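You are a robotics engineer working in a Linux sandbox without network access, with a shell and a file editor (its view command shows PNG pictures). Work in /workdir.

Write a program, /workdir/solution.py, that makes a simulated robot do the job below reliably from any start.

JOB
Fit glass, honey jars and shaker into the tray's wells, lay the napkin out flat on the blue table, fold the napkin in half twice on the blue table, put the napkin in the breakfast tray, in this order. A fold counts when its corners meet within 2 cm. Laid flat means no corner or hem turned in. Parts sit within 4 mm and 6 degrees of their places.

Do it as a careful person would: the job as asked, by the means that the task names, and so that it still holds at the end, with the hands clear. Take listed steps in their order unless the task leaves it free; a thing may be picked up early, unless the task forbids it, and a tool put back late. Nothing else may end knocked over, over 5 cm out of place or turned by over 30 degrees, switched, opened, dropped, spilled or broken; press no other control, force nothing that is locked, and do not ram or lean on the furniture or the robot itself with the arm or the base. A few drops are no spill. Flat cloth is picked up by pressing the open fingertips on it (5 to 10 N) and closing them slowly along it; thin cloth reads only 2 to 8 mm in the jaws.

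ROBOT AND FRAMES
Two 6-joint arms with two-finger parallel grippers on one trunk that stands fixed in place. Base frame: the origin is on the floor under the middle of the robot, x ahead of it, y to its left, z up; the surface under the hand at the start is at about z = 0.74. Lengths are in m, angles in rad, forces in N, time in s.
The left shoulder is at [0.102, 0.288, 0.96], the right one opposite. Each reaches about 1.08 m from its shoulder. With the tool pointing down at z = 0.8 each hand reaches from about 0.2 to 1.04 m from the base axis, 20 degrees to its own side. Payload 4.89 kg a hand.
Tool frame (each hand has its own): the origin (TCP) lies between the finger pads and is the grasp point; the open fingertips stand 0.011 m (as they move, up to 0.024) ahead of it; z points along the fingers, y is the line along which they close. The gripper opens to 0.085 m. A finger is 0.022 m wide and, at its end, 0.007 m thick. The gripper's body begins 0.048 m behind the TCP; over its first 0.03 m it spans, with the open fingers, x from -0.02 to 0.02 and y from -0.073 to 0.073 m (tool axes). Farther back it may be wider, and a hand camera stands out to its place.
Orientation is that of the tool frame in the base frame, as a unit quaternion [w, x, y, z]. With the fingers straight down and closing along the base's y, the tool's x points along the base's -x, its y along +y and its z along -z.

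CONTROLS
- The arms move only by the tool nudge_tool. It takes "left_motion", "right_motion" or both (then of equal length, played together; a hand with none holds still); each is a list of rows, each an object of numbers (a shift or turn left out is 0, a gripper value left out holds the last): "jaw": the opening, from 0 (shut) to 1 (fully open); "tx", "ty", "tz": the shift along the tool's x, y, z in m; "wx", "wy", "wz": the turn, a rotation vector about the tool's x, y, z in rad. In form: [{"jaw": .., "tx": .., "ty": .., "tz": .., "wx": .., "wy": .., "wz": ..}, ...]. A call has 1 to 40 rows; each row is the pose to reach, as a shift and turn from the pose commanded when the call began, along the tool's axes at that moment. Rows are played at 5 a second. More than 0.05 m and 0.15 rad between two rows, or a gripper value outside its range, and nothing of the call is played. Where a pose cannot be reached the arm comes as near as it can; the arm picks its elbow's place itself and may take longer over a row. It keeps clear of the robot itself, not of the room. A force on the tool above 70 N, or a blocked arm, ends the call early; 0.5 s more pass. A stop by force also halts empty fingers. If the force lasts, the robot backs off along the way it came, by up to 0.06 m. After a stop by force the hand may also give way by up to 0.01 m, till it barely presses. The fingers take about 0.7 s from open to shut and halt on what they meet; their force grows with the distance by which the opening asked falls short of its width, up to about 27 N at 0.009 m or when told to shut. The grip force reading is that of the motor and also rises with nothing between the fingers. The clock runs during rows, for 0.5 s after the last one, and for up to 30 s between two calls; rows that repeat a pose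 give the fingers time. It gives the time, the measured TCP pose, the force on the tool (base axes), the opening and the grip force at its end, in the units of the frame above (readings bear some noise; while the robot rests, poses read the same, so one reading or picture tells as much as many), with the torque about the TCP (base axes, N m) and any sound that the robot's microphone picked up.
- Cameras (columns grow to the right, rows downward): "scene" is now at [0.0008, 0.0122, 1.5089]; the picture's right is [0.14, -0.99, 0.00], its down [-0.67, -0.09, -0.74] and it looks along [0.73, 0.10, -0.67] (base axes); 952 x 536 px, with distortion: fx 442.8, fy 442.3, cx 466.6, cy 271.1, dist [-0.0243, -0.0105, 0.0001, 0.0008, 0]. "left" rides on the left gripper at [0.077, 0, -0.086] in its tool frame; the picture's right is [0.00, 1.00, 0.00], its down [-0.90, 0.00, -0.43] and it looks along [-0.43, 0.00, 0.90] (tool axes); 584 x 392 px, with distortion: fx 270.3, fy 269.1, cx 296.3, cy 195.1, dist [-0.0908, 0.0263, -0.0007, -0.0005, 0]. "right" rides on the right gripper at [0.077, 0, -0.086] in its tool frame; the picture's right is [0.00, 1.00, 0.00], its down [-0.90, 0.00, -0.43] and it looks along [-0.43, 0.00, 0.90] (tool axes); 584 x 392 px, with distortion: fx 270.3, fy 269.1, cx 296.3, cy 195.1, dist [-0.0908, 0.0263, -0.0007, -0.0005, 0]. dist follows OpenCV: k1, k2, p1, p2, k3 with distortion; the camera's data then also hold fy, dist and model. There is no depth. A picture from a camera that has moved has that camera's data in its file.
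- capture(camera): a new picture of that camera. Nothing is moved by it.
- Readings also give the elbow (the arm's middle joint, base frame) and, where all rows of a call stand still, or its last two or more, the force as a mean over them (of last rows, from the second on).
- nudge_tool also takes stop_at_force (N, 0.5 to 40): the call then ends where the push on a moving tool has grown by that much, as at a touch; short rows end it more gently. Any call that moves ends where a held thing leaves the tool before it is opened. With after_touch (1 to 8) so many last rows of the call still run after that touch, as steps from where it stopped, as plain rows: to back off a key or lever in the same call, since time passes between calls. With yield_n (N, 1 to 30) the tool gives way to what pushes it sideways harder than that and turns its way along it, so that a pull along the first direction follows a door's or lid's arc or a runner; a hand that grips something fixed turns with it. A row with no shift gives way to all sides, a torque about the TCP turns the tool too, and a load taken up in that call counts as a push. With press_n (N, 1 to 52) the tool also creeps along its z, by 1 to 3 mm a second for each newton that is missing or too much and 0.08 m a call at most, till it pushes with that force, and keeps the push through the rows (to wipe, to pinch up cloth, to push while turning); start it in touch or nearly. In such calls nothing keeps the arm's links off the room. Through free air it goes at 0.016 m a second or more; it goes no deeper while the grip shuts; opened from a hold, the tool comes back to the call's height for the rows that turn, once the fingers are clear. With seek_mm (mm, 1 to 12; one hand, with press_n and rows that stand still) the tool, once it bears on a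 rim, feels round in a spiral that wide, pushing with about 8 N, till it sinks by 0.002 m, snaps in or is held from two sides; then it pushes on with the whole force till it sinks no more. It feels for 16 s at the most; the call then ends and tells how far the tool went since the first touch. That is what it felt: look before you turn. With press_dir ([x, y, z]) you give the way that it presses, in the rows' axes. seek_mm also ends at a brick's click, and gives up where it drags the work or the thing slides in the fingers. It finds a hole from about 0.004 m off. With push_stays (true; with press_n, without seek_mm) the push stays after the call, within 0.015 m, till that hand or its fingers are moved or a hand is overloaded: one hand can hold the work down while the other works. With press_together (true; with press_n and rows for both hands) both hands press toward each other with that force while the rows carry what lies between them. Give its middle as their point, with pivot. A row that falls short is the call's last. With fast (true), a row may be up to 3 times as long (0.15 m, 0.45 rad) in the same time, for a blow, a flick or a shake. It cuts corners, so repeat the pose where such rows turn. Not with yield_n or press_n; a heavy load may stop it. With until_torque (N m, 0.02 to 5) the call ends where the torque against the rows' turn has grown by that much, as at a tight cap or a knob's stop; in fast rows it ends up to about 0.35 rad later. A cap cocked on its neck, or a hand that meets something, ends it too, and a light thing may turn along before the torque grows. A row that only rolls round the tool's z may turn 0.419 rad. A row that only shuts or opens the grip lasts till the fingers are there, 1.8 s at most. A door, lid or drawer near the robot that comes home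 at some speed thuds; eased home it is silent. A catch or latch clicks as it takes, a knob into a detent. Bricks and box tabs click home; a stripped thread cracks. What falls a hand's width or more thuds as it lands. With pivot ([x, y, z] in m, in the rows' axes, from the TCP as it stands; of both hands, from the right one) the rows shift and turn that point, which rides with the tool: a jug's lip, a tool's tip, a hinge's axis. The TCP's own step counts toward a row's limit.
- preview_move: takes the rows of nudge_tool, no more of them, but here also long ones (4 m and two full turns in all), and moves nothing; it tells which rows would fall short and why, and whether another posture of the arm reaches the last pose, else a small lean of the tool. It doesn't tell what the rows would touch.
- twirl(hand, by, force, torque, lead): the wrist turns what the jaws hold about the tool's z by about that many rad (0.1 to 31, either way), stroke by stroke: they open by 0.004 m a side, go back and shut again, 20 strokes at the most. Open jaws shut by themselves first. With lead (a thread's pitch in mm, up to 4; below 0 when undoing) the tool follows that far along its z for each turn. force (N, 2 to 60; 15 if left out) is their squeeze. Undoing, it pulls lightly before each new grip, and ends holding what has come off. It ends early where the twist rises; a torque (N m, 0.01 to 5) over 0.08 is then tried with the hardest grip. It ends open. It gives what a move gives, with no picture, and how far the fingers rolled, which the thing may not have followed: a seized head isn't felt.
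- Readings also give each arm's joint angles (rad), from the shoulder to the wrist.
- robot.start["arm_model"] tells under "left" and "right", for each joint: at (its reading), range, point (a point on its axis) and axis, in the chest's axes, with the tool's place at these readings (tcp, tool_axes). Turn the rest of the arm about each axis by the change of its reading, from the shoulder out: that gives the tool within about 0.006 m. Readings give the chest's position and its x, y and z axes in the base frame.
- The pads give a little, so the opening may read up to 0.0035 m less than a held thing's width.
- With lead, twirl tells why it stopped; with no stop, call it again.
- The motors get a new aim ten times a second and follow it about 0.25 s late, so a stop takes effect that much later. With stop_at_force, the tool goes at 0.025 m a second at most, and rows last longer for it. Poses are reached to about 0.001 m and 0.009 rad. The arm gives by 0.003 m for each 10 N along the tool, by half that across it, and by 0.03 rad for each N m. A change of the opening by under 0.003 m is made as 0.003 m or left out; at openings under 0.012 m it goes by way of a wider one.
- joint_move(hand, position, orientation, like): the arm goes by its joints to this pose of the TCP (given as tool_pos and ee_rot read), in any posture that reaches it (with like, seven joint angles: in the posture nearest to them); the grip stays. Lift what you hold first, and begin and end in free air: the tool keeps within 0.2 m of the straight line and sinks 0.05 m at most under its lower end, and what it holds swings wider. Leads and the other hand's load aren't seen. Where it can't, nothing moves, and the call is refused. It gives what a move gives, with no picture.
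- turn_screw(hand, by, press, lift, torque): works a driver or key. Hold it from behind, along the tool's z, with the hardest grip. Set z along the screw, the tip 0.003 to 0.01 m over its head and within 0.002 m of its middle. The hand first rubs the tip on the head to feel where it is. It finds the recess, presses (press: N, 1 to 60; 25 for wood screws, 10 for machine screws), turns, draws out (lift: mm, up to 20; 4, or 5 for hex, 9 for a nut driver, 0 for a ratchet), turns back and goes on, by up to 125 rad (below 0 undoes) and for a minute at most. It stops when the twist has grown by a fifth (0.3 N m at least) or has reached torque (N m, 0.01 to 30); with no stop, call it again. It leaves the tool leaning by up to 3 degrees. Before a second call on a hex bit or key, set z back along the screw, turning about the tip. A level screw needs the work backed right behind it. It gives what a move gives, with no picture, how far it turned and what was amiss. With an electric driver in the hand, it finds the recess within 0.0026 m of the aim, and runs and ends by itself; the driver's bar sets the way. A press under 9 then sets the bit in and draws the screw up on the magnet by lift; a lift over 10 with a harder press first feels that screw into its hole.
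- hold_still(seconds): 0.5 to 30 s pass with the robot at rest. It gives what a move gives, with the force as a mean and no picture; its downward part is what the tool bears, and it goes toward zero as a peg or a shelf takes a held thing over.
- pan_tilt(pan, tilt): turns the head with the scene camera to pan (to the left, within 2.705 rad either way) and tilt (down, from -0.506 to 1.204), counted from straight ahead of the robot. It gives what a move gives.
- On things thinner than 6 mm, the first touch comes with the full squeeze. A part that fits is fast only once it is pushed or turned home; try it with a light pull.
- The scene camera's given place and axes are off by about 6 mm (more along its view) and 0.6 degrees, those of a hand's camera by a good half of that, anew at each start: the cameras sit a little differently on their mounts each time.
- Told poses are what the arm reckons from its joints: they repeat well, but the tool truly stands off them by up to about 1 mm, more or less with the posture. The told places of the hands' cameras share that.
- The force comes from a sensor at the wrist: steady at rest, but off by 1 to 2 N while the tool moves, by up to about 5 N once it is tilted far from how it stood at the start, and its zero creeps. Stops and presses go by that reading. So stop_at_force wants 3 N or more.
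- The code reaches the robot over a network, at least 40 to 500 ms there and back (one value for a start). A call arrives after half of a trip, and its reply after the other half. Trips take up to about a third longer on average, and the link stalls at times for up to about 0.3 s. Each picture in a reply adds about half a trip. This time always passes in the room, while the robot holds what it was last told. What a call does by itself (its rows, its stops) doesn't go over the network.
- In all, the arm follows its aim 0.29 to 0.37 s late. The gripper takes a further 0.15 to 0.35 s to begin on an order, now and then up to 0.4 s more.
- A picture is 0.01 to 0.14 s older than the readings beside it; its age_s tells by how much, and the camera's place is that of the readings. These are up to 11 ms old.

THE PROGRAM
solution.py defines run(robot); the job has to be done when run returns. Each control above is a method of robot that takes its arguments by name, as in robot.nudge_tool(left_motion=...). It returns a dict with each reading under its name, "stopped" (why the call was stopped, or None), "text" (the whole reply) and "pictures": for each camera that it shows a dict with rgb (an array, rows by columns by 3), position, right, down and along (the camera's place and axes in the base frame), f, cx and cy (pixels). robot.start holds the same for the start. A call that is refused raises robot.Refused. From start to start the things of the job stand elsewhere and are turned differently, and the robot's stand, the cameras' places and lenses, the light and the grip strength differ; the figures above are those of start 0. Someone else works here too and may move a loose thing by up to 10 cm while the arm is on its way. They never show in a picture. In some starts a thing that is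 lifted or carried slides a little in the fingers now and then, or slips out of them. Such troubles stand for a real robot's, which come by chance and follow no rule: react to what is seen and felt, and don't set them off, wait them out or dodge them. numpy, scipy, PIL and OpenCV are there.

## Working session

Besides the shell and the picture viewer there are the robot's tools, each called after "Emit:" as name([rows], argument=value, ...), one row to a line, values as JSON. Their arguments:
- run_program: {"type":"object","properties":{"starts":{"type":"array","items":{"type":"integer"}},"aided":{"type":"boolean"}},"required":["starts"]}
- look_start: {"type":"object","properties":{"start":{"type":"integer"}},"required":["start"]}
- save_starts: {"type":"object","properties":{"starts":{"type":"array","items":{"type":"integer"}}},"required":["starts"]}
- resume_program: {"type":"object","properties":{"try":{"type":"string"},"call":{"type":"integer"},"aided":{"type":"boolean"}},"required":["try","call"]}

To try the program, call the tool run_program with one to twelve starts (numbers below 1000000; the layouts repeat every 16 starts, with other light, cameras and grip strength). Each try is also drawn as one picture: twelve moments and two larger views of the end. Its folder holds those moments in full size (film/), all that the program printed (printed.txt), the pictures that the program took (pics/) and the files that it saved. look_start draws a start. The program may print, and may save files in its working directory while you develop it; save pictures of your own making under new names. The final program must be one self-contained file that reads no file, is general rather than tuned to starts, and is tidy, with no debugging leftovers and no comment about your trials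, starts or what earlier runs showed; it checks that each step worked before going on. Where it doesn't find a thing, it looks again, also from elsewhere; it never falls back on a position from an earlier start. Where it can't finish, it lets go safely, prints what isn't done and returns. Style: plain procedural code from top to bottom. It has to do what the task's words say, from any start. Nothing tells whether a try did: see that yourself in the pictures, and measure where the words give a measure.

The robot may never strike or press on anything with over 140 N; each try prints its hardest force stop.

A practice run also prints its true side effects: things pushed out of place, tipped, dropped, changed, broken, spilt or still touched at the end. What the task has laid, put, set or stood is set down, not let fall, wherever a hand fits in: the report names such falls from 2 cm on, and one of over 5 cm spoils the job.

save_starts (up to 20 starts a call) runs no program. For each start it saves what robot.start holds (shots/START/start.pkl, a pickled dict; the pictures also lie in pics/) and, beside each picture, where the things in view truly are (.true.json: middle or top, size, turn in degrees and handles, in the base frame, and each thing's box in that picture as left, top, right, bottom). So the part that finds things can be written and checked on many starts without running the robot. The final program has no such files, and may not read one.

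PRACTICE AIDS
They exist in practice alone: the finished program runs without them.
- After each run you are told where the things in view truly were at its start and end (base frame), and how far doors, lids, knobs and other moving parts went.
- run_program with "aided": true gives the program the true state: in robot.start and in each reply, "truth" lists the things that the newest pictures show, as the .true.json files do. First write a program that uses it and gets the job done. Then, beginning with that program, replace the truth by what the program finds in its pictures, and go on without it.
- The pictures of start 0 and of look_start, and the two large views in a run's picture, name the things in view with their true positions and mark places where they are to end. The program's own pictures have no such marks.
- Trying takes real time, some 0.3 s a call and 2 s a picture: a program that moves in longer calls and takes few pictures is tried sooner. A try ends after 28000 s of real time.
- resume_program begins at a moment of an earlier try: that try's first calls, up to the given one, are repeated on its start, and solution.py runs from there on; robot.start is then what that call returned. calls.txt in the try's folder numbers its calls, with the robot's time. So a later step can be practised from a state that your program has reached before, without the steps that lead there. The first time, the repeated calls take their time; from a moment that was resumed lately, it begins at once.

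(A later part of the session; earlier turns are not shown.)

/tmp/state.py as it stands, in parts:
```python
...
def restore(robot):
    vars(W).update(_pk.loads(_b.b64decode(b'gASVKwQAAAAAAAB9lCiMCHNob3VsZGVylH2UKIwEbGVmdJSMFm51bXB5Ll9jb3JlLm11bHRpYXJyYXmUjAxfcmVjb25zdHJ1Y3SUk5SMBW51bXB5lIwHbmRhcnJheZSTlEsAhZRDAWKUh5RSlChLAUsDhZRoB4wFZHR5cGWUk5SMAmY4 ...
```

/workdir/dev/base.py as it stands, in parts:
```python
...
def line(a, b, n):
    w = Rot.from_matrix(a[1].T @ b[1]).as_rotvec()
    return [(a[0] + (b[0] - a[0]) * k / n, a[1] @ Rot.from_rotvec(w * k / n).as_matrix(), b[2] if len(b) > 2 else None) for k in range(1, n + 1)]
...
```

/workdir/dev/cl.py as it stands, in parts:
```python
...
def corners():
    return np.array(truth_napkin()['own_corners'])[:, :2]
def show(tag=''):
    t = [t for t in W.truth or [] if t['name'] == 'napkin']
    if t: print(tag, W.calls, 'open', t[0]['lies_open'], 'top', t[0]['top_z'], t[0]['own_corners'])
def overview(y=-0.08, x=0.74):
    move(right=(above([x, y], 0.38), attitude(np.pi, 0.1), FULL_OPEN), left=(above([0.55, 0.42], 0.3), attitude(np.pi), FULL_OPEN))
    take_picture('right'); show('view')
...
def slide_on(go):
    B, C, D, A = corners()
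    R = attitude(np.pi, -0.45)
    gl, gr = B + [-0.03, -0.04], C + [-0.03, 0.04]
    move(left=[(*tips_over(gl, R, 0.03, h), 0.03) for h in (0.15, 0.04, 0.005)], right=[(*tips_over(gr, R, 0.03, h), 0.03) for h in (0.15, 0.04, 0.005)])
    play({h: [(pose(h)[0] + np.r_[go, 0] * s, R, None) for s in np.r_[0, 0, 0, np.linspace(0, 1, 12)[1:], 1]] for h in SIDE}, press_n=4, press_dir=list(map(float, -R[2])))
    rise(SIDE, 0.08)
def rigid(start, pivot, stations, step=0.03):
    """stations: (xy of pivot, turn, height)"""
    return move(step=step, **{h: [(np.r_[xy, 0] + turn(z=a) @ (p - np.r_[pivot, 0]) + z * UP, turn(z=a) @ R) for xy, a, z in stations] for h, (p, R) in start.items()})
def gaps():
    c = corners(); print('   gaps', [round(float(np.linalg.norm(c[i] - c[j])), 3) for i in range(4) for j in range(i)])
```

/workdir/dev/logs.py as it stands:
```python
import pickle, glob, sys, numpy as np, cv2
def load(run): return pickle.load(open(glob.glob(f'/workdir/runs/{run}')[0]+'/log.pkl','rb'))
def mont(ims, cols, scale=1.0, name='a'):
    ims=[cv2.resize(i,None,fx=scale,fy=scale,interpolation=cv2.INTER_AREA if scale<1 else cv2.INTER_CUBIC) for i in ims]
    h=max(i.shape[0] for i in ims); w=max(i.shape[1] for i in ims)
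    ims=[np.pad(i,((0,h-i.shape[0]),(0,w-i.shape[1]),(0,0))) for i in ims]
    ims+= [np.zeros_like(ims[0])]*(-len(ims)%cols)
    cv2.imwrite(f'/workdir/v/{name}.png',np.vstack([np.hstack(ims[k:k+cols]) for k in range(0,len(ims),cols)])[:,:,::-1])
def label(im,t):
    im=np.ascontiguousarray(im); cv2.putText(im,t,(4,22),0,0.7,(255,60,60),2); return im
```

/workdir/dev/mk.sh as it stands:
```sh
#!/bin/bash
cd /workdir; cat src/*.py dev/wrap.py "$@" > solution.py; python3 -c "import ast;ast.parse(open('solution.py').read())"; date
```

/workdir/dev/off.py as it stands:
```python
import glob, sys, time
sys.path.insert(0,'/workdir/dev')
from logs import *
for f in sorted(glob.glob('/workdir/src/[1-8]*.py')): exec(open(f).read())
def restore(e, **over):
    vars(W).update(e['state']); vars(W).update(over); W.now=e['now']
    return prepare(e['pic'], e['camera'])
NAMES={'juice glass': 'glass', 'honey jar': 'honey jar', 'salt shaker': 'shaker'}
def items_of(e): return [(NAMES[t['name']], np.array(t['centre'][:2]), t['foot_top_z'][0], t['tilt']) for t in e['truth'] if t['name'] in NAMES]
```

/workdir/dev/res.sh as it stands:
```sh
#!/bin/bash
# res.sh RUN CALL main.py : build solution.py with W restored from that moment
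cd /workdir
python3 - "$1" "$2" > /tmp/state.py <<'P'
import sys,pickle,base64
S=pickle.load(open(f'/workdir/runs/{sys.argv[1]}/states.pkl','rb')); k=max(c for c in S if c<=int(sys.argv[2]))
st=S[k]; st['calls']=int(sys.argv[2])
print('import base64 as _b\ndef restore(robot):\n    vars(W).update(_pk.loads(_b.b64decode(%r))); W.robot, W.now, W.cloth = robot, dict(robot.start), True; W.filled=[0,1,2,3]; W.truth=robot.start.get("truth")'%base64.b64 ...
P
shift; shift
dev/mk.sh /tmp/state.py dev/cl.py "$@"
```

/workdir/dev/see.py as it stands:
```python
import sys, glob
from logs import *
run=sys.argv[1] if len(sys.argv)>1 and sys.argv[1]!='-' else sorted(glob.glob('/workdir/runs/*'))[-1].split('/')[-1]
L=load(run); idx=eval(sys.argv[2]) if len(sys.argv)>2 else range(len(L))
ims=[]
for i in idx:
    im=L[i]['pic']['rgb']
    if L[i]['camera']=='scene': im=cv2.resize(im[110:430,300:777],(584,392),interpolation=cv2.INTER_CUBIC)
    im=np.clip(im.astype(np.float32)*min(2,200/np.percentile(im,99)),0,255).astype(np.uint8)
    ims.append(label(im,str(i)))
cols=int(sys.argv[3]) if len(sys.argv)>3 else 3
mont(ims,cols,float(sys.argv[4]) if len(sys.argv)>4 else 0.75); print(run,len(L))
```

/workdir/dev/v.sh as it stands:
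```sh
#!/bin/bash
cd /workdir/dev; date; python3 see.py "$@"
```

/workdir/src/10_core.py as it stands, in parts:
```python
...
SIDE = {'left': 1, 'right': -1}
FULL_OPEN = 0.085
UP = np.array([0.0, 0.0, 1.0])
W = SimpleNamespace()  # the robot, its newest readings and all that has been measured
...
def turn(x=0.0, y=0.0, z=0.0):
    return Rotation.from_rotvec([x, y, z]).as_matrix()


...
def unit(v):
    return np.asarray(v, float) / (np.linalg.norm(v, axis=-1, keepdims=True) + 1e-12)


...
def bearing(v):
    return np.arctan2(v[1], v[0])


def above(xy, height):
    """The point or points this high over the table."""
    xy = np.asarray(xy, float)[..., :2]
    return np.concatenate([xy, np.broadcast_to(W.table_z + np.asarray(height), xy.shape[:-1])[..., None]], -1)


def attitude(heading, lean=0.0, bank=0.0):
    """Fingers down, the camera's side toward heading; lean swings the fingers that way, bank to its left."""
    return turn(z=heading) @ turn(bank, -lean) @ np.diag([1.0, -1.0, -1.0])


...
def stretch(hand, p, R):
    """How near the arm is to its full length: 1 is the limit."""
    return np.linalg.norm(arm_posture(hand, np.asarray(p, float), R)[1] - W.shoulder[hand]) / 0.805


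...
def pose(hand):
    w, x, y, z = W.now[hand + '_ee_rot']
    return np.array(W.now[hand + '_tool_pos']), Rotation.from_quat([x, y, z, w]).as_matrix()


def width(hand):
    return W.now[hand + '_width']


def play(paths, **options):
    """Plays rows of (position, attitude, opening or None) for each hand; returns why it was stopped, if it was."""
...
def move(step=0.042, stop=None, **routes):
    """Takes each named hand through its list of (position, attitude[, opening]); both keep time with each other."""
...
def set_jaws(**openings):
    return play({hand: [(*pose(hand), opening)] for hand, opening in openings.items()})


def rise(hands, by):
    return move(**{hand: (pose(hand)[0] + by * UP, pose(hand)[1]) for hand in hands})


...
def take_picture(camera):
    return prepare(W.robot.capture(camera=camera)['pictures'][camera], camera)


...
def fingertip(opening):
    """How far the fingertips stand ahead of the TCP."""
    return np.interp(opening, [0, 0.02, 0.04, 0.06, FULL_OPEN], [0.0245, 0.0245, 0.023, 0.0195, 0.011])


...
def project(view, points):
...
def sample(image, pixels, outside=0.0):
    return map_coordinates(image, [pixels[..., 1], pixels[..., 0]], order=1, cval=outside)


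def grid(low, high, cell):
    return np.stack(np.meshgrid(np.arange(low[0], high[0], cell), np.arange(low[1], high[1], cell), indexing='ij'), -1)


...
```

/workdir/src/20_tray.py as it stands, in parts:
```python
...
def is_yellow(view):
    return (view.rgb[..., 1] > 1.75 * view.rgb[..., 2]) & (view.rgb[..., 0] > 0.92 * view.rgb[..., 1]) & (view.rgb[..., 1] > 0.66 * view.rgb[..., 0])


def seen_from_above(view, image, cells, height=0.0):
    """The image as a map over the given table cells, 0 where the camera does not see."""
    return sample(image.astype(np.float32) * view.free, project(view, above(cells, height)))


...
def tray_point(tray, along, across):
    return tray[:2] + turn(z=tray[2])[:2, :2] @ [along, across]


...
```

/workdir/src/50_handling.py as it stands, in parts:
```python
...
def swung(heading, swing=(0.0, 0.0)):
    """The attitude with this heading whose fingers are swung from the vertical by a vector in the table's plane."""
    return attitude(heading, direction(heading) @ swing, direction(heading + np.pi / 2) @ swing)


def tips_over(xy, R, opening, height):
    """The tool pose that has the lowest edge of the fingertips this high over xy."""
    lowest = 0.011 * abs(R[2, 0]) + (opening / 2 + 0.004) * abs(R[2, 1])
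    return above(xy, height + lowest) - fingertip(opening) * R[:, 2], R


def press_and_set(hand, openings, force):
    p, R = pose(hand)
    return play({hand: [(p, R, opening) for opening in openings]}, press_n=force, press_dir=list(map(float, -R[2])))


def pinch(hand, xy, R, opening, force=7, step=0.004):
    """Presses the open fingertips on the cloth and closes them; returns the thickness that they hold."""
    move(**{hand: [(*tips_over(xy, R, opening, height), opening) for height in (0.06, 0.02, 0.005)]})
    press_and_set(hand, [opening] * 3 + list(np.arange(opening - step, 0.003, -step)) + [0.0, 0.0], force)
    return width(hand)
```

View /workdir/v/a.png

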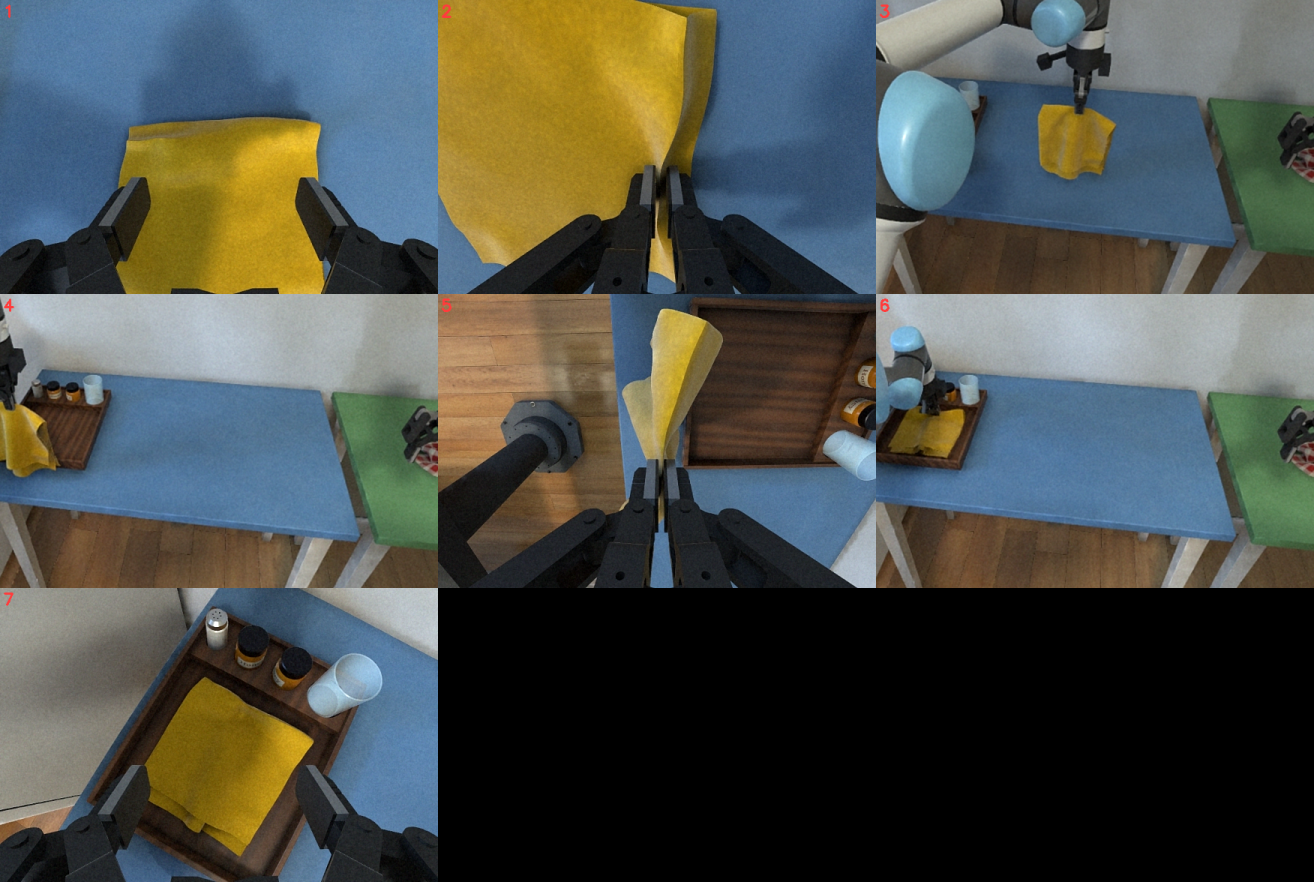

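```bash
cd /workdir; cat > dev/c4.py <<'E'
def _main(robot):
    restore(robot); take_picture("right")
    move(right=(above([0.55, -0.4], 0.3), attitude(np.pi)))
    free = corners().mean(0); u, v = np.array([1.0, 0]), np.array([0, 1.0])
    spine = free + 0.165 * u + 0.09 * v
    R = attitude(np.pi, -0.15)
    move(left=(above(spine, 0.15), R))
    print(pinch('left', spine - 0.02 * u, R, 0.06))
    take_picture('left')
    start = {'left': pose('left')}
    goal = tray_point(W.tray, -0.038, 0)
    rigid(start, spine, [(spine + [-0.06, 0], 0, 0.1), (spine + [-0.14, 0], 0, 0.22)])
    take_picture('scene'); show('hang')
    rigid(start, spine, [(goal + [-0.16, 0], 0, 0.22)])
    take_picture('left')
    p, R = tips_over(goal + [0.07, 0], attitude(np.pi, -0.3), 0.0, 0.015)
    move(left=[(p + [-0.05, 0, 0.03], R), (p, R)], step=0.02)
    take_picture('scene'); show('laid')
    press_and_set('left', [0, 0, 0.02, 0.035, 0.05, 0.06, 0.06], 3); rise(['left'], 0.12)
    move(left=(above(goal, 0.28), attitude(np.pi, -0.0), FULL_OPEN)); take_picture('left'); show('end'); gaps()
E
dev/res.sh 021_start0 162 dev/c4.py; cd dev; python3 - <<'E'
from logs import *
a=load('021_start0')[5]['pic']['rgb']; b=load('022_start0')
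f=lambda im: np.clip(im*(230/np.percentile(im,99)),0,255).astype(np.uint8)
mont([f(a),f(b[1]['pic']['rgb']),f(b[2]['pic']['rgb']),f(b[5]['pic']['rgb'])],2,1.0,'b')
E
```

```text
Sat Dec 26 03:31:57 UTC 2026
```

Emit:
resume_program(try="021_start0", call=162, aided=true)

```text
start 0: the program ran to its end; ended at 320 s after 16 calls; force stops 0; side effects: none; picture: runs/023_start0/film.png
truly, at the start (base frame, m): breakfast tray middle [0.878, 0.423, 0.755], turned -180.0 degrees; juice glass middle [0.939, 0.218, 0.783], turned -108.0 degrees; honey jar middle [0.807, 0.239, 0.77], turned -107.0 degrees; honey jar middle [0.906, 0.116, 0.77], turned -121.0 degrees; salt shaker middle [0.81, 0.12, 0.773], turned -73.0 degrees; napkin middle [0.823, -0.12, 0.759], its own corners [[0.855, -0.084, 0.74], [0.915, -0.179, 0.743], [0.846, -0.227, 0.741], [0.706, -0.003, 0.742]], 25% lying open; blue table top [0.89, 0.1, 0.74], turned 0.0 degrees; breakfast tray top [0.84, 0.423, 0.746], turned -180.0 degrees; back right burner knob middle [0.522, 0.836, 0.869], turned to 0.0 degrees (shut 0.0, open 180.0)
truly, at the end (base frame, m): breakfast tray middle [0.878, 0.423, 0.755], turned -180.0 degrees; juice glass middle [1.0, 0.337, 0.789], turned -103.0 degrees; honey jar middle [0.999, 0.404, 0.776], turned -153.0 degrees; honey jar middle [0.999, 0.466, 0.776], turned -52.0 degrees; salt shaker middle [0.999, 0.52, 0.779], turned -15.0 degrees; napkin middle [0.856, 0.429, 0.756], its own corners [[0.775, 0.402, 0.746], [0.771, 0.419, 0.747], [0.775, 0.426, 0.747], [0.772, 0.388, 0.746]], 17% lying open; blue table top [0.89, 0.1, 0.74], turned 0.0 degrees; breakfast tray top [0.84, 0.423, 0.746], turned -180.0 degrees
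truly, parts that move: back right burner knob turns from 0 (shut) to 180 (open) degrees: 0 at the start, 0 to 0 on the way, 0 at the end
0.0039
hang 170 open 0.09 top 0.988 [[0.674, -0.005, 0.834], [0.676, -0.004, 0.832], [0.69, 0.014, 0.828], [0.672, -0.018, 0.836]]
laid 174 open 0.15 top 0.786 [[0.776, 0.401, 0.746], [0.771, 0.419, 0.747], [0.775, 0.426, 0.747], [0.775, 0.387, 0.746]]
end 178 open 0.17 top 0.79 [[0.775, 0.402, 0.746], [0.771, 0.419, 0.747], [0.775, 0.426, 0.747], [0.772, 0.388, 0.746]]
   gaps [0.017, 0.024, 0.008, 0.014, 0.031, 0.038]
```

```bash
/workdir/dev/v.sh - 'range(1,6)'
```

```text
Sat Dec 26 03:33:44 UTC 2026
023_start0 6
```

View /workdir/v/a.png

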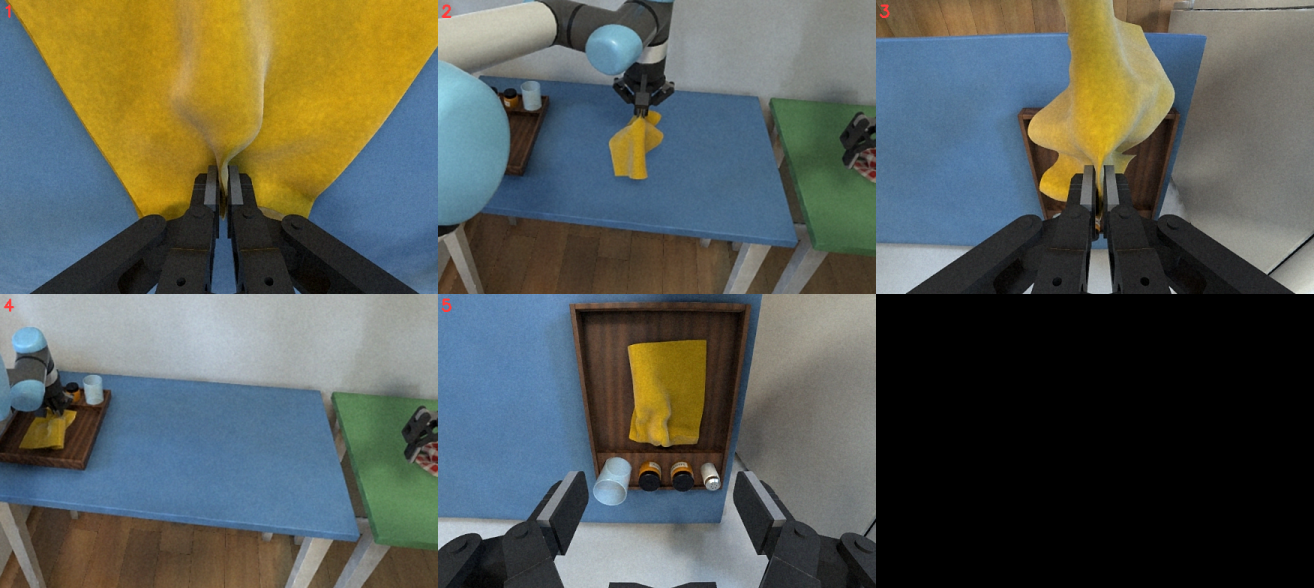

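View /workdir/v/b.png

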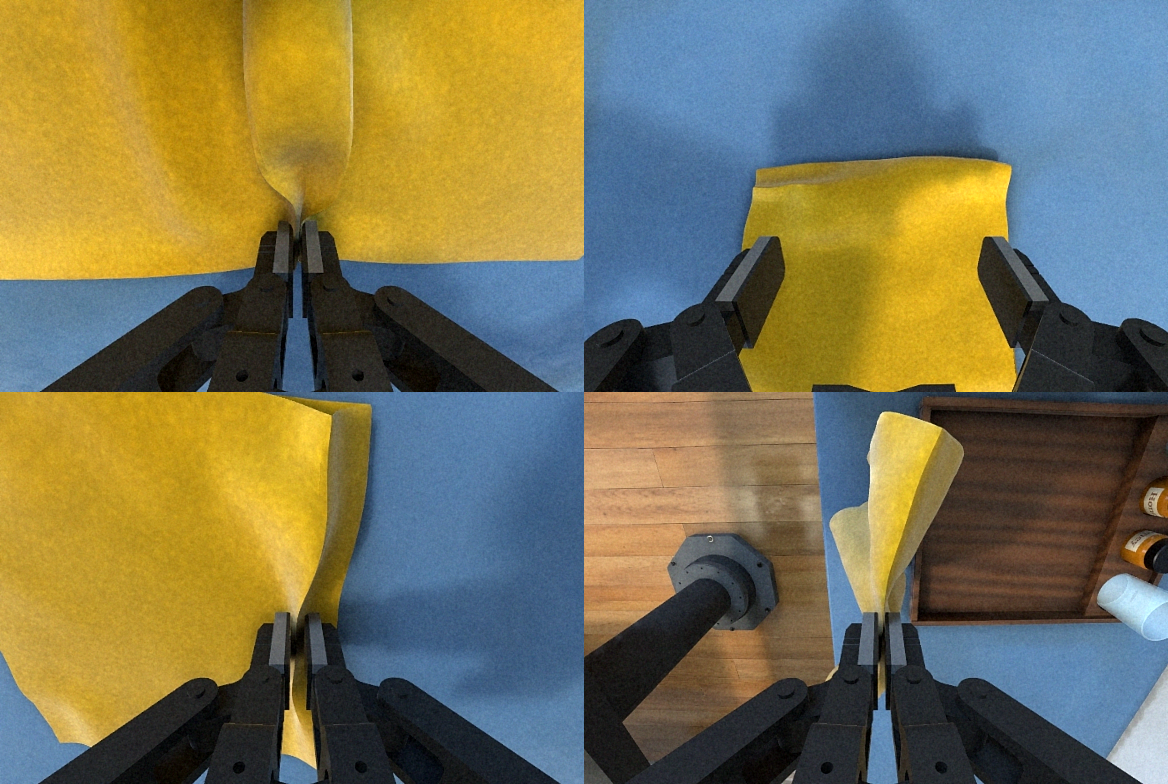

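```bash
cd /workdir/dev; cat >> off.py <<'E'
def topview(v, low, high, cell=0.001, z=0.0, ticks=0.02):
    cells=grid(low,high,cell); px=project(v,above(cells,z))
    im=np.stack([sample(v.rgb[...,k]*(0.4+0.6*v.free),px) for k in range(3)],-1)
    im=np.ascontiguousarray(np.clip(im*230/np.percentile(im,99.5),0,255).astype(np.uint8)[::-1,::-1])
    to=lambda p:(int(round((high[1]-p[1])/cell)),int(round((high[0]-p[0])/cell)))
    if ticks:
        for x in np.arange(np.ceil(low[0]/ticks)*ticks,high[0],ticks): cv2.putText(im,'%.2f'%x,(0,to((x,0))[1]+3),0,0.35,(255,255,255),1); cv2.line(im,(30,to((x,0))[1]),(40,to((x,0))[1]),(255,255,255))
        for y in np.arange(np.ceil(low[1]/ticks/2)*ticks*2,high[1],2*ticks): cv2.putText(im,'%.2f'%y,(to((0,y))[0]-12,10),0,0.35,(255,255,255),1); cv2.line(im,(to((0,y))[0],12),(to((0,y))[0],20),(255,255,255))
    return im,to
def napkin_of(e): return [t for t in e['truth'] if t['name']=='napkin'][0]
E
python3 - <<'E'
from off import *
L=load('022_start0'); ims=[]
for i in (0,1):
    v=restore(L[i]); print(v.at)
    im,to=topview(v,(0.68,-0.13),(0.93,0.13),0.0005)
    for c in napkin_of(L[i])['own_corners']: cv2.circle(im,to(c),3,(255,0,0),1)
    ims.append(im)
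    cells=grid((0.68,-0.13),(0.93,0.13),0.001); m=seen_from_above(v,is_yellow(v),cells)>0.5
    print([round(cells[np.nonzero(m[:,j])[0].max(),0,0],3) for j in range(50,220,20)])
mont(ims,2)
E
```

```text
[ 0.6731333  -0.08593902  1.22449607]
[np.float64(0.899), np.float64(0.902), np.float64(0.902), np.float64(0.9), np.float64(0.897), np.float64(0.893), np.float64(0.891), np.float64(0.893), np.float64(0.891)]
[0.84071047 0.0027725  0.93611561]
[np.float64(0.897), np.float64(0.898), np.float64(0.899), np.float64(0.898), np.float64(0.896), np.float64(0.896), np.float64(0.897), np.float64(0.895), np.float64(0.893)]
```

View /workdir/v/a.png

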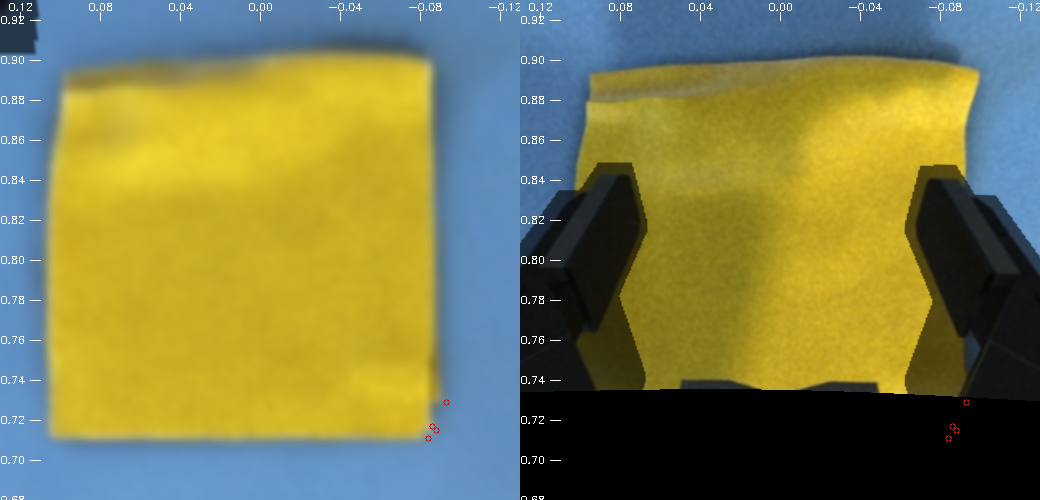

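```bash
cd /workdir; cat >> dev/cl.py <<'E'
def sweep_pinch(edge, u, depth, w=0.04, force=5, stack=0.004):
    """near finger stays at depth behind the edge; far finger sweeps"""
    h = bearing(u) + np.pi / 2
    def at(o):
        R = swung(h, -u * np.arcsin(min(0.3, stack / (o + 0.007))))
        return above(edge + u * (o / 2 - depth), stack / 2) - fingertip(o) * R[:, 2], R
    p, R = at(w)
    move(left=[(p + z * UP, R, w) for z in (0.06, 0.02, 0.005)])
    d = pose('left')[0] - p
    os = [w] * 3 + list(np.arange(w - 0.004, 0.003, -0.004)) + [0.0, 0.0]
    play({'left': [(at(max(o, 0.008))[0] + [0, 0, d[2]], at(max(o, 0.008))[1], o) for o in os]}, press_n=force, press_dir=list(map(float, -R[2])))
    return width('left')
def to_tray(spine):
    start = {'left': pose('left')}
    goal = tray_point(W.tray, -0.038, 0)
    rigid(start, spine, [(spine + [-0.06, 0], 0, 0.1), (spine + [-0.14, 0], 0, 0.22)])
    take_picture('scene'); show('hang')
    rigid(start, spine, [(goal + [-0.16, 0], 0, 0.22)])
    p, R = tips_over(goal + [0.085, 0], swung(np.pi / 2, (0.0, 0)), 0.0, 0.015)
    move(left=[(p + [-0.05, 0, 0.03], R), (p, R)], step=0.02)
    set_jaws(left=0.025); rise(['left'], 0.12)
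    move(left=(above(goal, 0.28), attitude(np.pi, -0.0), FULL_OPEN)); take_picture('left'); show('end'); gaps()
E
cat > dev/c4.py <<'E'
def _main(robot):
    restore(robot)
    move(right=(above([0.55, -0.4], 0.3), attitude(np.pi)), left=(above([0.85, 0.0], 0.15), attitude(np.pi / 2)))
    spine = np.array([0.896, 0.003])
    print(sweep_pinch(spine, np.array([1.0, 0]), 0.021, 0.035))
    take_picture('left')
    to_tray(spine)
E
dev/res.sh 021_start0 162 dev/c4.py
```

```text
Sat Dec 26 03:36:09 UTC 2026
```

Emit:
resume_program(try="021_start0", call=162, aided=true)

```text
start 0: the program ran to its end; ended at 313 s after 12 calls; force stops 0; side effects: none; picture: runs/024_start0/film.png
truly, at the start (base frame, m): breakfast tray middle [0.878, 0.423, 0.755], turned -180.0 degrees; juice glass middle [0.939, 0.218, 0.783], turned -108.0 degrees; honey jar middle [0.807, 0.239, 0.77], turned -107.0 degrees; honey jar middle [0.906, 0.116, 0.77], turned -121.0 degrees; salt shaker middle [0.81, 0.12, 0.773], turned -73.0 degrees; napkin middle [0.823, -0.12, 0.759], its own corners [[0.855, -0.084, 0.74], [0.915, -0.179, 0.743], [0.846, -0.227, 0.741], [0.706, -0.003, 0.742]], 25% lying open; blue table top [0.89, 0.1, 0.74], turned 0.0 degrees; breakfast tray top [0.84, 0.423, 0.746], turned -180.0 degrees; back right burner knob middle [0.522, 0.836, 0.869], turned to 0.0 degrees (shut 0.0, open 180.0)
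truly, at the end (base frame, m): breakfast tray middle [0.878, 0.423, 0.755], turned -180.0 degrees; juice glass middle [1.0, 0.337, 0.789], turned -103.0 degrees; honey jar middle [0.999, 0.404, 0.776], turned -153.0 degrees; honey jar middle [0.999, 0.466, 0.776], turned -52.0 degrees; salt shaker middle [0.999, 0.52, 0.779], turned -15.0 degrees; napkin middle [0.805, 0.002, 0.743], its own corners [[0.711, -0.084, 0.741], [0.717, -0.086, 0.741], [0.729, -0.093, 0.741], [0.715, -0.088, 0.743]], 26% lying open; blue table top [0.89, 0.1, 0.74], turned 0.0 degrees; breakfast tray top [0.84, 0.423, 0.746], turned -180.0 degrees
truly, parts that move: back right burner knob turns from 0 (shut) to 180 (open) degrees: 0 at the start, 0 to 0 on the way, 0 at the end
0.0348
hang 168 open 0.26 top 0.765 [[0.711, -0.084, 0.741], [0.717, -0.086, 0.741], [0.729, -0.093, 0.741], [0.715, -0.088, 0.743]]
end 174 open 0.26 top 0.765 [[0.711, -0.084, 0.741], [0.717, -0.086, 0.741], [0.729, -0.093, 0.741], [0.715, -0.088, 0.743]]
   gaps [0.006, 0.02, 0.014, 0.006, 0.003, 0.015]
```

```bash
/workdir/dev/v.sh
```

```text
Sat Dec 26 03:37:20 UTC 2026
024_start0 3
```

View /workdir/v/a.png

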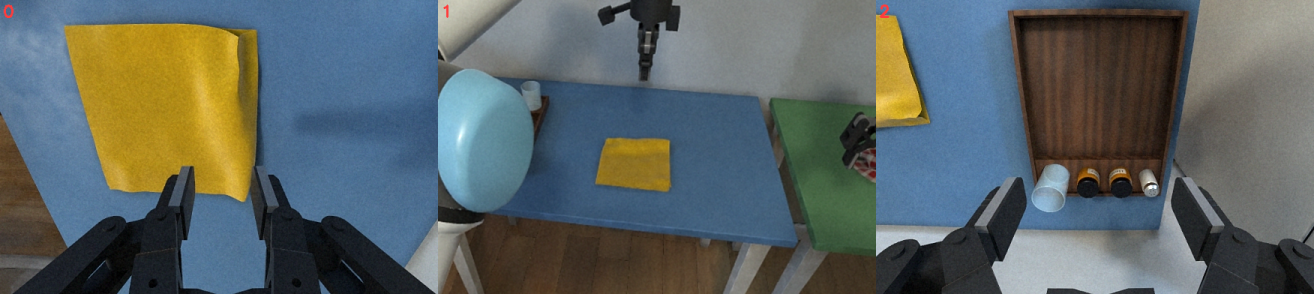

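```bash
cd /workdir; cut -c1-260 runs/024_start0/dev.txt | head -4; python3 - <<'E'
import sys; sys.path.insert(0,'dev')
from off import *
L=load('024_start0'); restore(L[0])
for x in (0.8,0.83,0.86,0.89):
  print(x,[[round(stretch('left',above([x,y],0.03),swung(np.pi/2,(t,0))),3) for t in (-0.2,0,0.2)] for y in (0,0.1)])
E
```

```text
[163] nudge 13  t 292.7  l [0.8504, 0.001, 0.8886] w 0.0852 r [0.5497, -0.4001, 1.0379] w 0.0852 
[164] nudge 4 sweep_pinch t 294.3  l [0.8637, 0.0025, 0.8672] w 0.0348 
[165] nudge 13 sweep_pinch t 295.2 {'press_n': 5, 'press_dir': [5.831651424511205e-18, 0.09523809523809523, 0.9954545219222319]} l [0.8647, 0.0025, 0.8673] w 0.0348 
[166] PIC 0 left  napkin open 0.26 top 0.765 corners [[0.711, -0.084, 0.741], [0.717, -0.086, 0.741], [0.729, -0.093, 0.741], [0.715, -0.088, 0.743]]
0.8 [[np.float64(0.978), np.float64(0.922), np.float64(0.87)], [np.float64(0.925), np.float64(0.866), np.float64(0.811)]]
0.83 [[np.float64(1.011), np.float64(0.955), np.float64(0.903)], [np.float64(0.96), np.float64(0.9), np.float64(0.845)]]
0.86 [[np.float64(1.045), np.float64(0.988), np.float64(0.935)], [np.float64(0.995), np.float64(0.935), np.float64(0.88)]]
0.89 [[np.float64(1.079), np.float64(1.021), np.float64(0.968)], [np.float64(1.03), np.float64(0.97), np.float64(0.915)]]
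```

```bash
cd /workdir; cat >> dev/cl.py <<'E'
def carry_pair(pivot, stations, step=0.03, start=None):
    """stations: (xy of pivot, turn, height, forward swing); the fingertips keep their places"""
    ways = {}
    for h in SIDE:
        p, R = start[h]; tip = p + 0.0245 * R[:, 2] - np.r_[pivot, 0]; ways[h] = []
        for xy, a, z, t in stations:
            Q = turn(y=-t) @ turn(z=a) @ R
            ways[h].append((np.r_[xy, 0] + turn(z=a) @ tip + z * UP - 0.0245 * Q[:, 2], Q))
    return move(step=step, **ways)
E
cat > dev/c3.py <<'E'
def _main(robot):
    restore(robot); take_picture("right")
    slide_on([0.14, -0.015])
    take_picture('scene')
    B, C, D, A = corners()
    ml, mr = (A + B) / 2, (C + D) / 2; u = unit(ml - mr); h = bearing(u)
    move(left=(above(ml, 0.15), attitude(h)), right=(above(mr, 0.15), attitude(h + np.pi)))
    print(pinch('left', ml - 0.013 * u, attitude(h), 0.05), pinch('right', mr + 0.013 * u, attitude(h + np.pi), 0.05))
    start = {k: pose(k) for k in SIDE}; mid = (ml + mr) / 2; a = np.pi / 2 - h
    carry_pair(mid, [(mid + [0.02, 0], 0, 0.12, 0.2), ([0.91, -0.02], a, 0.185, 0.55)], start=start)
    carry_pair(mid, [([0.71, -0.02], a, 0.025, 0.6), ([0.665, -0.02], a, 0.008, 0.6)], 0.02, start=start)
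    set_jaws(left=0.012, right=0.012); rise(SIDE, 0.08)
    overview(); gaps()
    B, C, D, A = corners()
    far = (A + B + C + D) / 4; v = unit((A + B) - (C + D)); u = np.array([v[1], -v[0]]); near = far - 0.183 * u; h = bearing(u)
    RL, RR = attitude(h + np.pi, -0.05), attitude(h + np.pi, -0.55)
    move(left=(above(far + [0, 0.1], 0.15), RL), right=(above(near + [-0.05, -0.15], 0.15), RR))
    print(pinch('left', far - 0.016 * u, RL, 0.06), pinch('right', near + 0.018 * u, RR, 0.06))
    start = {k: pose(k) for k in SIDE}; mid = (near + far) / 2; a = np.pi / 2 - h
    carry_pair(mid, [(mid, 0, 0.185, 0), (mid + [0.03, 0], a, 0.19, 0.2), ([0.92, 0.0], a, 0.185, 0.55)], start=start)
    take_picture('scene'); show('hang')
    carry_pair(mid, [([0.72, 0.0], a, 0.025, 0.6), ([0.68, 0.0], a, 0.01, 0.6)], 0.02, start=start)
    take_picture('scene'); show('laid')
    set_jaws(left=0.014, right=0.014); rise(SIDE, 0.08)
    overview(); gaps()
    move(right=(above([0.55, -0.4], 0.3), attitude(np.pi)))
    move(left=(above([0.70, 0.0], 0.13), attitude(np.pi, -0.2), FULL_OPEN)); take_picture('left')
E
dev/res.sh 019_start0 130 dev/c3.py
```

```text
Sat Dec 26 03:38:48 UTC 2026
```

Emit:
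resume_program(try="019_start0", call=130, aided=true)

```text
start 0: the program ran to its end; ended at 290 s after 32 calls; force stops 0; side effects: none; picture: runs/025_start0/film.png
truly, at the start (base frame, m): breakfast tray middle [0.878, 0.423, 0.755], turned -180.0 degrees; juice glass middle [0.939, 0.218, 0.783], turned -108.0 degrees; honey jar middle [0.807, 0.239, 0.77], turned -107.0 degrees; honey jar middle [0.906, 0.116, 0.77], turned -121.0 degrees; salt shaker middle [0.81, 0.12, 0.773], turned -73.0 degrees; napkin middle [0.823, -0.12, 0.759], its own corners [[0.855, -0.084, 0.74], [0.915, -0.179, 0.743], [0.846, -0.227, 0.741], [0.706, -0.003, 0.742]], 25% lying open; blue table top [0.89, 0.1, 0.74], turned 0.0 degrees; breakfast tray top [0.84, 0.423, 0.746], turned -180.0 degrees; back right burner knob middle [0.522, 0.836, 0.869], turned to 0.0 degrees (shut 0.0, open 180.0)
truly, at the end (base frame, m): breakfast tray middle [0.878, 0.423, 0.755], turned -180.0 degrees; juice glass middle [1.0, 0.337, 0.789], turned -103.0 degrees; honey jar middle [0.999, 0.404, 0.776], turned -153.0 degrees; honey jar middle [0.999, 0.466, 0.776], turned -52.0 degrees; napkin middle [0.751, 0.003, 0.745], its own corners [[0.827, 0.095, 0.741], [0.839, 0.094, 0.742], [0.871, 0.065, 0.741], [0.838, 0.093, 0.741]], 27% lying open; blue table top [0.89, 0.1, 0.74], turned 0.0 degrees
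truly, parts that move: back right burner knob turns from 0 (shut) to 180 (open) degrees: 0 at the start, 0 to 0 on the way, 0 at the end
0.0021 0.0021
view 146 open 0.5 top 0.745 [[0.839, 0.169, 0.742], [0.837, -0.206, 0.744], [0.836, -0.21, 0.741], [0.836, 0.168, 0.741]]
   gaps [0.375, 0.379, 0.004, 0.003, 0.374, 0.378]
0.0063 0.0036
hang 153 open 0.07 top 0.939 [[0.921, 0.095, 0.764], [0.944, 0.096, 0.768], [0.916, 0.064, 0.741], [0.922, 0.095, 0.761]]
laid 155 open 0.25 top 0.774 [[0.826, 0.095, 0.741], [0.839, 0.094, 0.742], [0.871, 0.065, 0.741], [0.838, 0.093, 0.741]]
view 159 open 0.27 top 0.76 [[0.827, 0.095, 0.741], [0.839, 0.094, 0.742], [0.871, 0.065, 0.741], [0.838, 0.093, 0.741]]
   gaps [0.012, 0.053, 0.043, 0.011, 0.001, 0.043]
```

```bash
/workdir/dev/v.sh - 'range(2,7)'; tail -2 /workdir/runs/025*/dev.txt | cut -c1-100
```

```text
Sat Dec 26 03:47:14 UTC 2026
025_start0 7
[161] nudge 12  t 290.3  l [0.7007, 0.0002, 0.8685] w 0.0852 
[162] PIC 6 left  napkin open 0.27 top 0.76 corners [[0.827, 0.095, 0.741], [0.839, 0.094, 0.742], [
```

View /workdir/v/a.png

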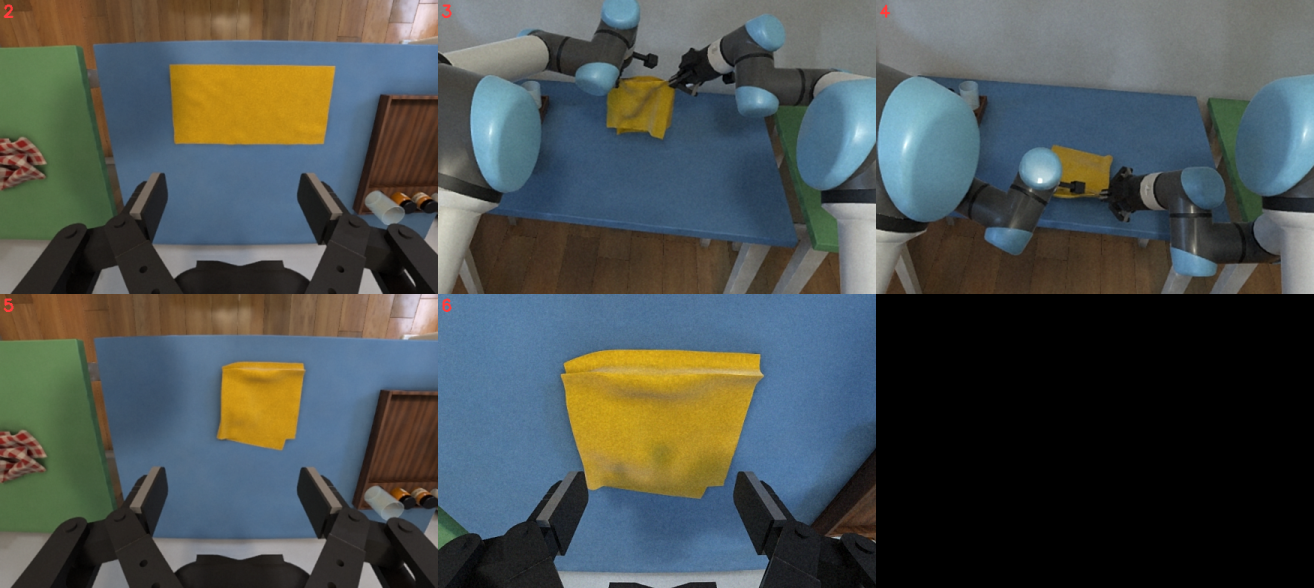

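```bash
cd /workdir; python3 - <<'E'
import sys; sys.path.insert(0,'dev')
from off import *
L=load('025_start0'); v=restore(L[6]); print(v.at)
cells=grid((0.62,-0.13),(0.93,0.13),0.001); m=seen_from_above(v,is_yellow(v),cells)>0.5
print([float(round(cells[np.nonzero(m[:,j])[0].min(),0,0],3)) for j in range(50,220,20)])
E
python3 - <<'E'
s=open('/workdir/dev/cl.py').read()
s=s.replace("    h = bearing(u) + np.pi / 2\n    def at","    h = bearing(u) + np.pi / 2 * np.sign(u[0])\n    def at")
s=s.replace("""    rigid(start, spine, [(spine + [-0.06, 0], 0, 0.1), (spine + [-0.14, 0], 0, 0.22)])
    take_picture('scene'); show('hang')
    rigid(start, spine, [(goal + [-0.16, 0], 0, 0.22)])
    p, R = tips_over(goal + [0.085, 0], swung(np.pi / 2, (0.0, 0)), 0.0, 0.015)
    move(left=[(p + [-0.05, 0, 0.03], R), (p, R)], step=0.02)
""","""    rigid(start, spine, [(spine + [0.06, 0], 0, 0.1), (spine + [0.12, 0], 0, 0.22)])
    take_picture('scene'); show('hang')
    move(left=tips_over(goal + [0, 0.14], swung(np.pi, (0, 0.4)), 0, 0.22), step=0.03)
    take_picture('left')
    p, R = tips_over(goal + [0, -0.08], swung(np.pi, (0.0, 0.6)), 0.0, 0.015)
    move(left=[(p + [0, 0.04, 0.025], R), (p, R)], step=0.02)
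""")
open('/workdir/dev/cl.py','w').write(s)
E
cat > dev/c4.py <<'E'
def _main(robot):
    restore(robot)
    move(left=(above([0.70, 0.0], 0.1), attitude(np.pi / 2)))
    spine = np.array([0.66, 0.0])
    print(sweep_pinch(spine, np.array([-1.0, 0]), 0.032, 0.044))
    take_picture('left')
    to_tray(spine)
E
dev/res.sh 025_start0 161 dev/c4.py
```

```text
[ 0.61373499 -0.00192466  0.93526504]
[0.664, 0.658, 0.657, 0.657, 0.657, 0.657, 0.658, 0.658, 0.658]
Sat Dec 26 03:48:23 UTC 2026
```

```bash
cd /workdir; sed -i 's/\[0.66, 0.0\]/[0.658, 0.0]/' dev/c4.py; dev/res.sh 025_start0 161 dev/c4.py
```

```text
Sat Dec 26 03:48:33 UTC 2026
```

Emit:
resume_program(try="025_start0", call=161, aided=true)

```text
start 0: the program ran to its end; ended at 317 s after 13 calls; force stops 0; side effects: none; picture: runs/026_start0/film.png
truly, at the start (base frame, m): breakfast tray middle [0.878, 0.423, 0.755], turned -180.0 degrees; juice glass middle [0.939, 0.218, 0.783], turned -108.0 degrees; honey jar middle [0.807, 0.239, 0.77], turned -107.0 degrees; honey jar middle [0.906, 0.116, 0.77], turned -121.0 degrees; salt shaker middle [0.81, 0.12, 0.773], turned -73.0 degrees; napkin middle [0.823, -0.12, 0.759], its own corners [[0.855, -0.084, 0.74], [0.915, -0.179, 0.743], [0.846, -0.227, 0.741], [0.706, -0.003, 0.742]], 25% lying open; blue table top [0.89, 0.1, 0.74], turned 0.0 degrees; breakfast tray top [0.84, 0.423, 0.746], turned -180.0 degrees; back right burner knob middle [0.522, 0.836, 0.869], turned to 0.0 degrees (shut 0.0, open 180.0)
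truly, at the end (base frame, m): breakfast tray middle [0.878, 0.423, 0.755], turned -180.0 degrees; juice glass middle [1.0, 0.337, 0.789], turned -103.0 degrees; honey jar middle [0.999, 0.404, 0.776], turned -153.0 degrees; honey jar middle [0.999, 0.466, 0.776], turned -52.0 degrees; salt shaker middle [0.999, 0.52, 0.779], turned -15.0 degrees; napkin middle [0.853, 0.428, 0.761], its own corners [[0.765, 0.514, 0.747], [0.74, 0.482, 0.747], [0.943, 0.362, 0.751], [0.856, 0.345, 0.747]], 24% lying open; blue table top [0.89, 0.1, 0.74], turned 0.0 degrees; breakfast tray top [0.84, 0.423, 0.746], turned -180.0 degrees
truly, parts that move: back right burner knob turns from 0 (shut) to 180 (open) degrees: 0 at the start, 0 to 0 on the way, 0 at the end
0.0021
hang 167 open 0.11 top 0.981 [[0.775, 0.049, 0.776], [0.808, 0.061, 0.8], [0.895, -0.009, 0.741], [0.824, 0.044, 0.741]]
end 174 open 0.24 top 0.802 [[0.765, 0.514, 0.747], [0.74, 0.482, 0.747], [0.943, 0.362, 0.751], [0.856, 0.345, 0.747]]
   gaps [0.041, 0.234, 0.236, 0.192, 0.18, 0.089]
```

```bash
/workdir/dev/v.sh - 'range(4)' 4 0.6
```

```text
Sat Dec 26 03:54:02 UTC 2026
026_start0 4
```

View /workdir/v/a.png

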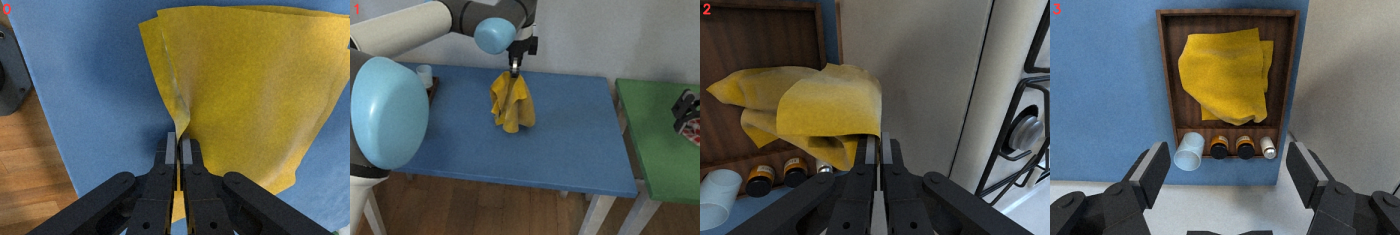

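```bash
cd /workdir; cat > dev/c5.py <<'E'
def _main(robot):
    restore(robot); take_picture('left')
    R = attitude(np.pi / 2)
    xy = np.array([0.80, 0.06])
    for f, w in ((3, 0.0), (8, 0.0), (18, 0.0), (10, 0.04)):
        c0 = corners()
        move(left=[(*tips_over(xy, R, w, h), w) for h in (0.04, 0.009)])
        p, Q = pose('left')
        play({'left': [(p + [0, 0.012 * s, 0], Q, None) for s in (0, 0, 0, 0, 0, 0.25, 0.5, 0.75, 1, 1)]}, press_n=f)
        z = pose('left')[0][2]
        rise(['left'], 0.05); take_picture('left')
        print(f, w, 'z %.4f' % z, np.round((corners() - c0)[:, 1] * 1000))
        xy = xy + [0, 0.005]
    for (x, y), w, f, st in (((0.75, 0.0), 0.085, 10, 0.008), ((0.75, 0.04), 0.06, 20, 0.004), ((0.75, -0.04), 0.06, 4, 0.004), ((0.75, 0.0), 0.05, 10, 0.025)):
        print(w, f, st, pinch('left', [x, y], R, w, f, st))
        take_picture('left')
        press_and_set('left', list(np.linspace(0.01, w, 5)) + [w], f); rise(['left'], 0.06)
        take_picture('left'); gaps()
E
dev/res.sh 025_start0 161 dev/c5.py
```

```text
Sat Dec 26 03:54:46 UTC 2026
```

Emit:
resume_program(try="025_start0", call=161, aided=true)

```text
start 0: the program ran to its end; ended at 373 s after 41 calls; force stops 0; side effects: none; picture: runs/027_start0/film.png
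truly, at the start (base frame, m): breakfast tray middle [0.878, 0.423, 0.755], turned -180.0 degrees; juice glass middle [0.939, 0.218, 0.783], turned -108.0 degrees; honey jar middle [0.807, 0.239, 0.77], turned -107.0 degrees; honey jar middle [0.906, 0.116, 0.77], turned -121.0 degrees; salt shaker middle [0.81, 0.12, 0.773], turned -73.0 degrees; napkin middle [0.823, -0.12, 0.759], its own corners [[0.855, -0.084, 0.74], [0.915, -0.179, 0.743], [0.846, -0.227, 0.741], [0.706, -0.003, 0.742]], 25% lying open; blue table top [0.89, 0.1, 0.74], turned 0.0 degrees; breakfast tray top [0.84, 0.423, 0.746], turned -180.0 degrees; back right burner knob middle [0.522, 0.836, 0.869], turned to 0.0 degrees (shut 0.0, open 180.0)
truly, at the end (base frame, m): breakfast tray middle [0.878, 0.423, 0.755], turned -180.0 degrees; napkin middle [0.751, 0.039, 0.744], its own corners [[0.828, 0.131, 0.741], [0.841, 0.121, 0.744], [0.864, 0.097, 0.741], [0.839, 0.127, 0.741]], 26% lying open; blue table top [0.89, 0.1, 0.74], turned 0.0 degrees
truly, parts that move: back right burner knob turns from 0 (shut) to 180 (open) degrees: 0 at the start, 0 to 0 on the way, 0 at the end
3 0.0 z 0.7667 [13. 13. 14. 13.]
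8 0.0 z 0.7665 [11. 11. 12. 11.]
18 0.0 z 0.7663 [11. 11. 12. 11.]
10 0.04 z 0.7650 [10. 11. 11. 10.]
0.085 10 0.008 0.0045
   gaps [0.012, 0.053, 0.042, 0.01, 0.002, 0.044]
0.06 20 0.004 0.0084
   gaps [0.009, 0.05, 0.041, 0.013, 0.008, 0.039]
0.06 4 0.004 0.0039
   gaps [0.011, 0.049, 0.038, 0.012, 0.004, 0.038]
0.05 10 0.025 0.0036
   gaps [0.016, 0.05, 0.033, 0.012, 0.006, 0.039]
```

```bash
/workdir/dev/v.sh - 'range(5,13)' 4 0.6
```

```text
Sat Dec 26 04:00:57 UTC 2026
027_start0 13
```

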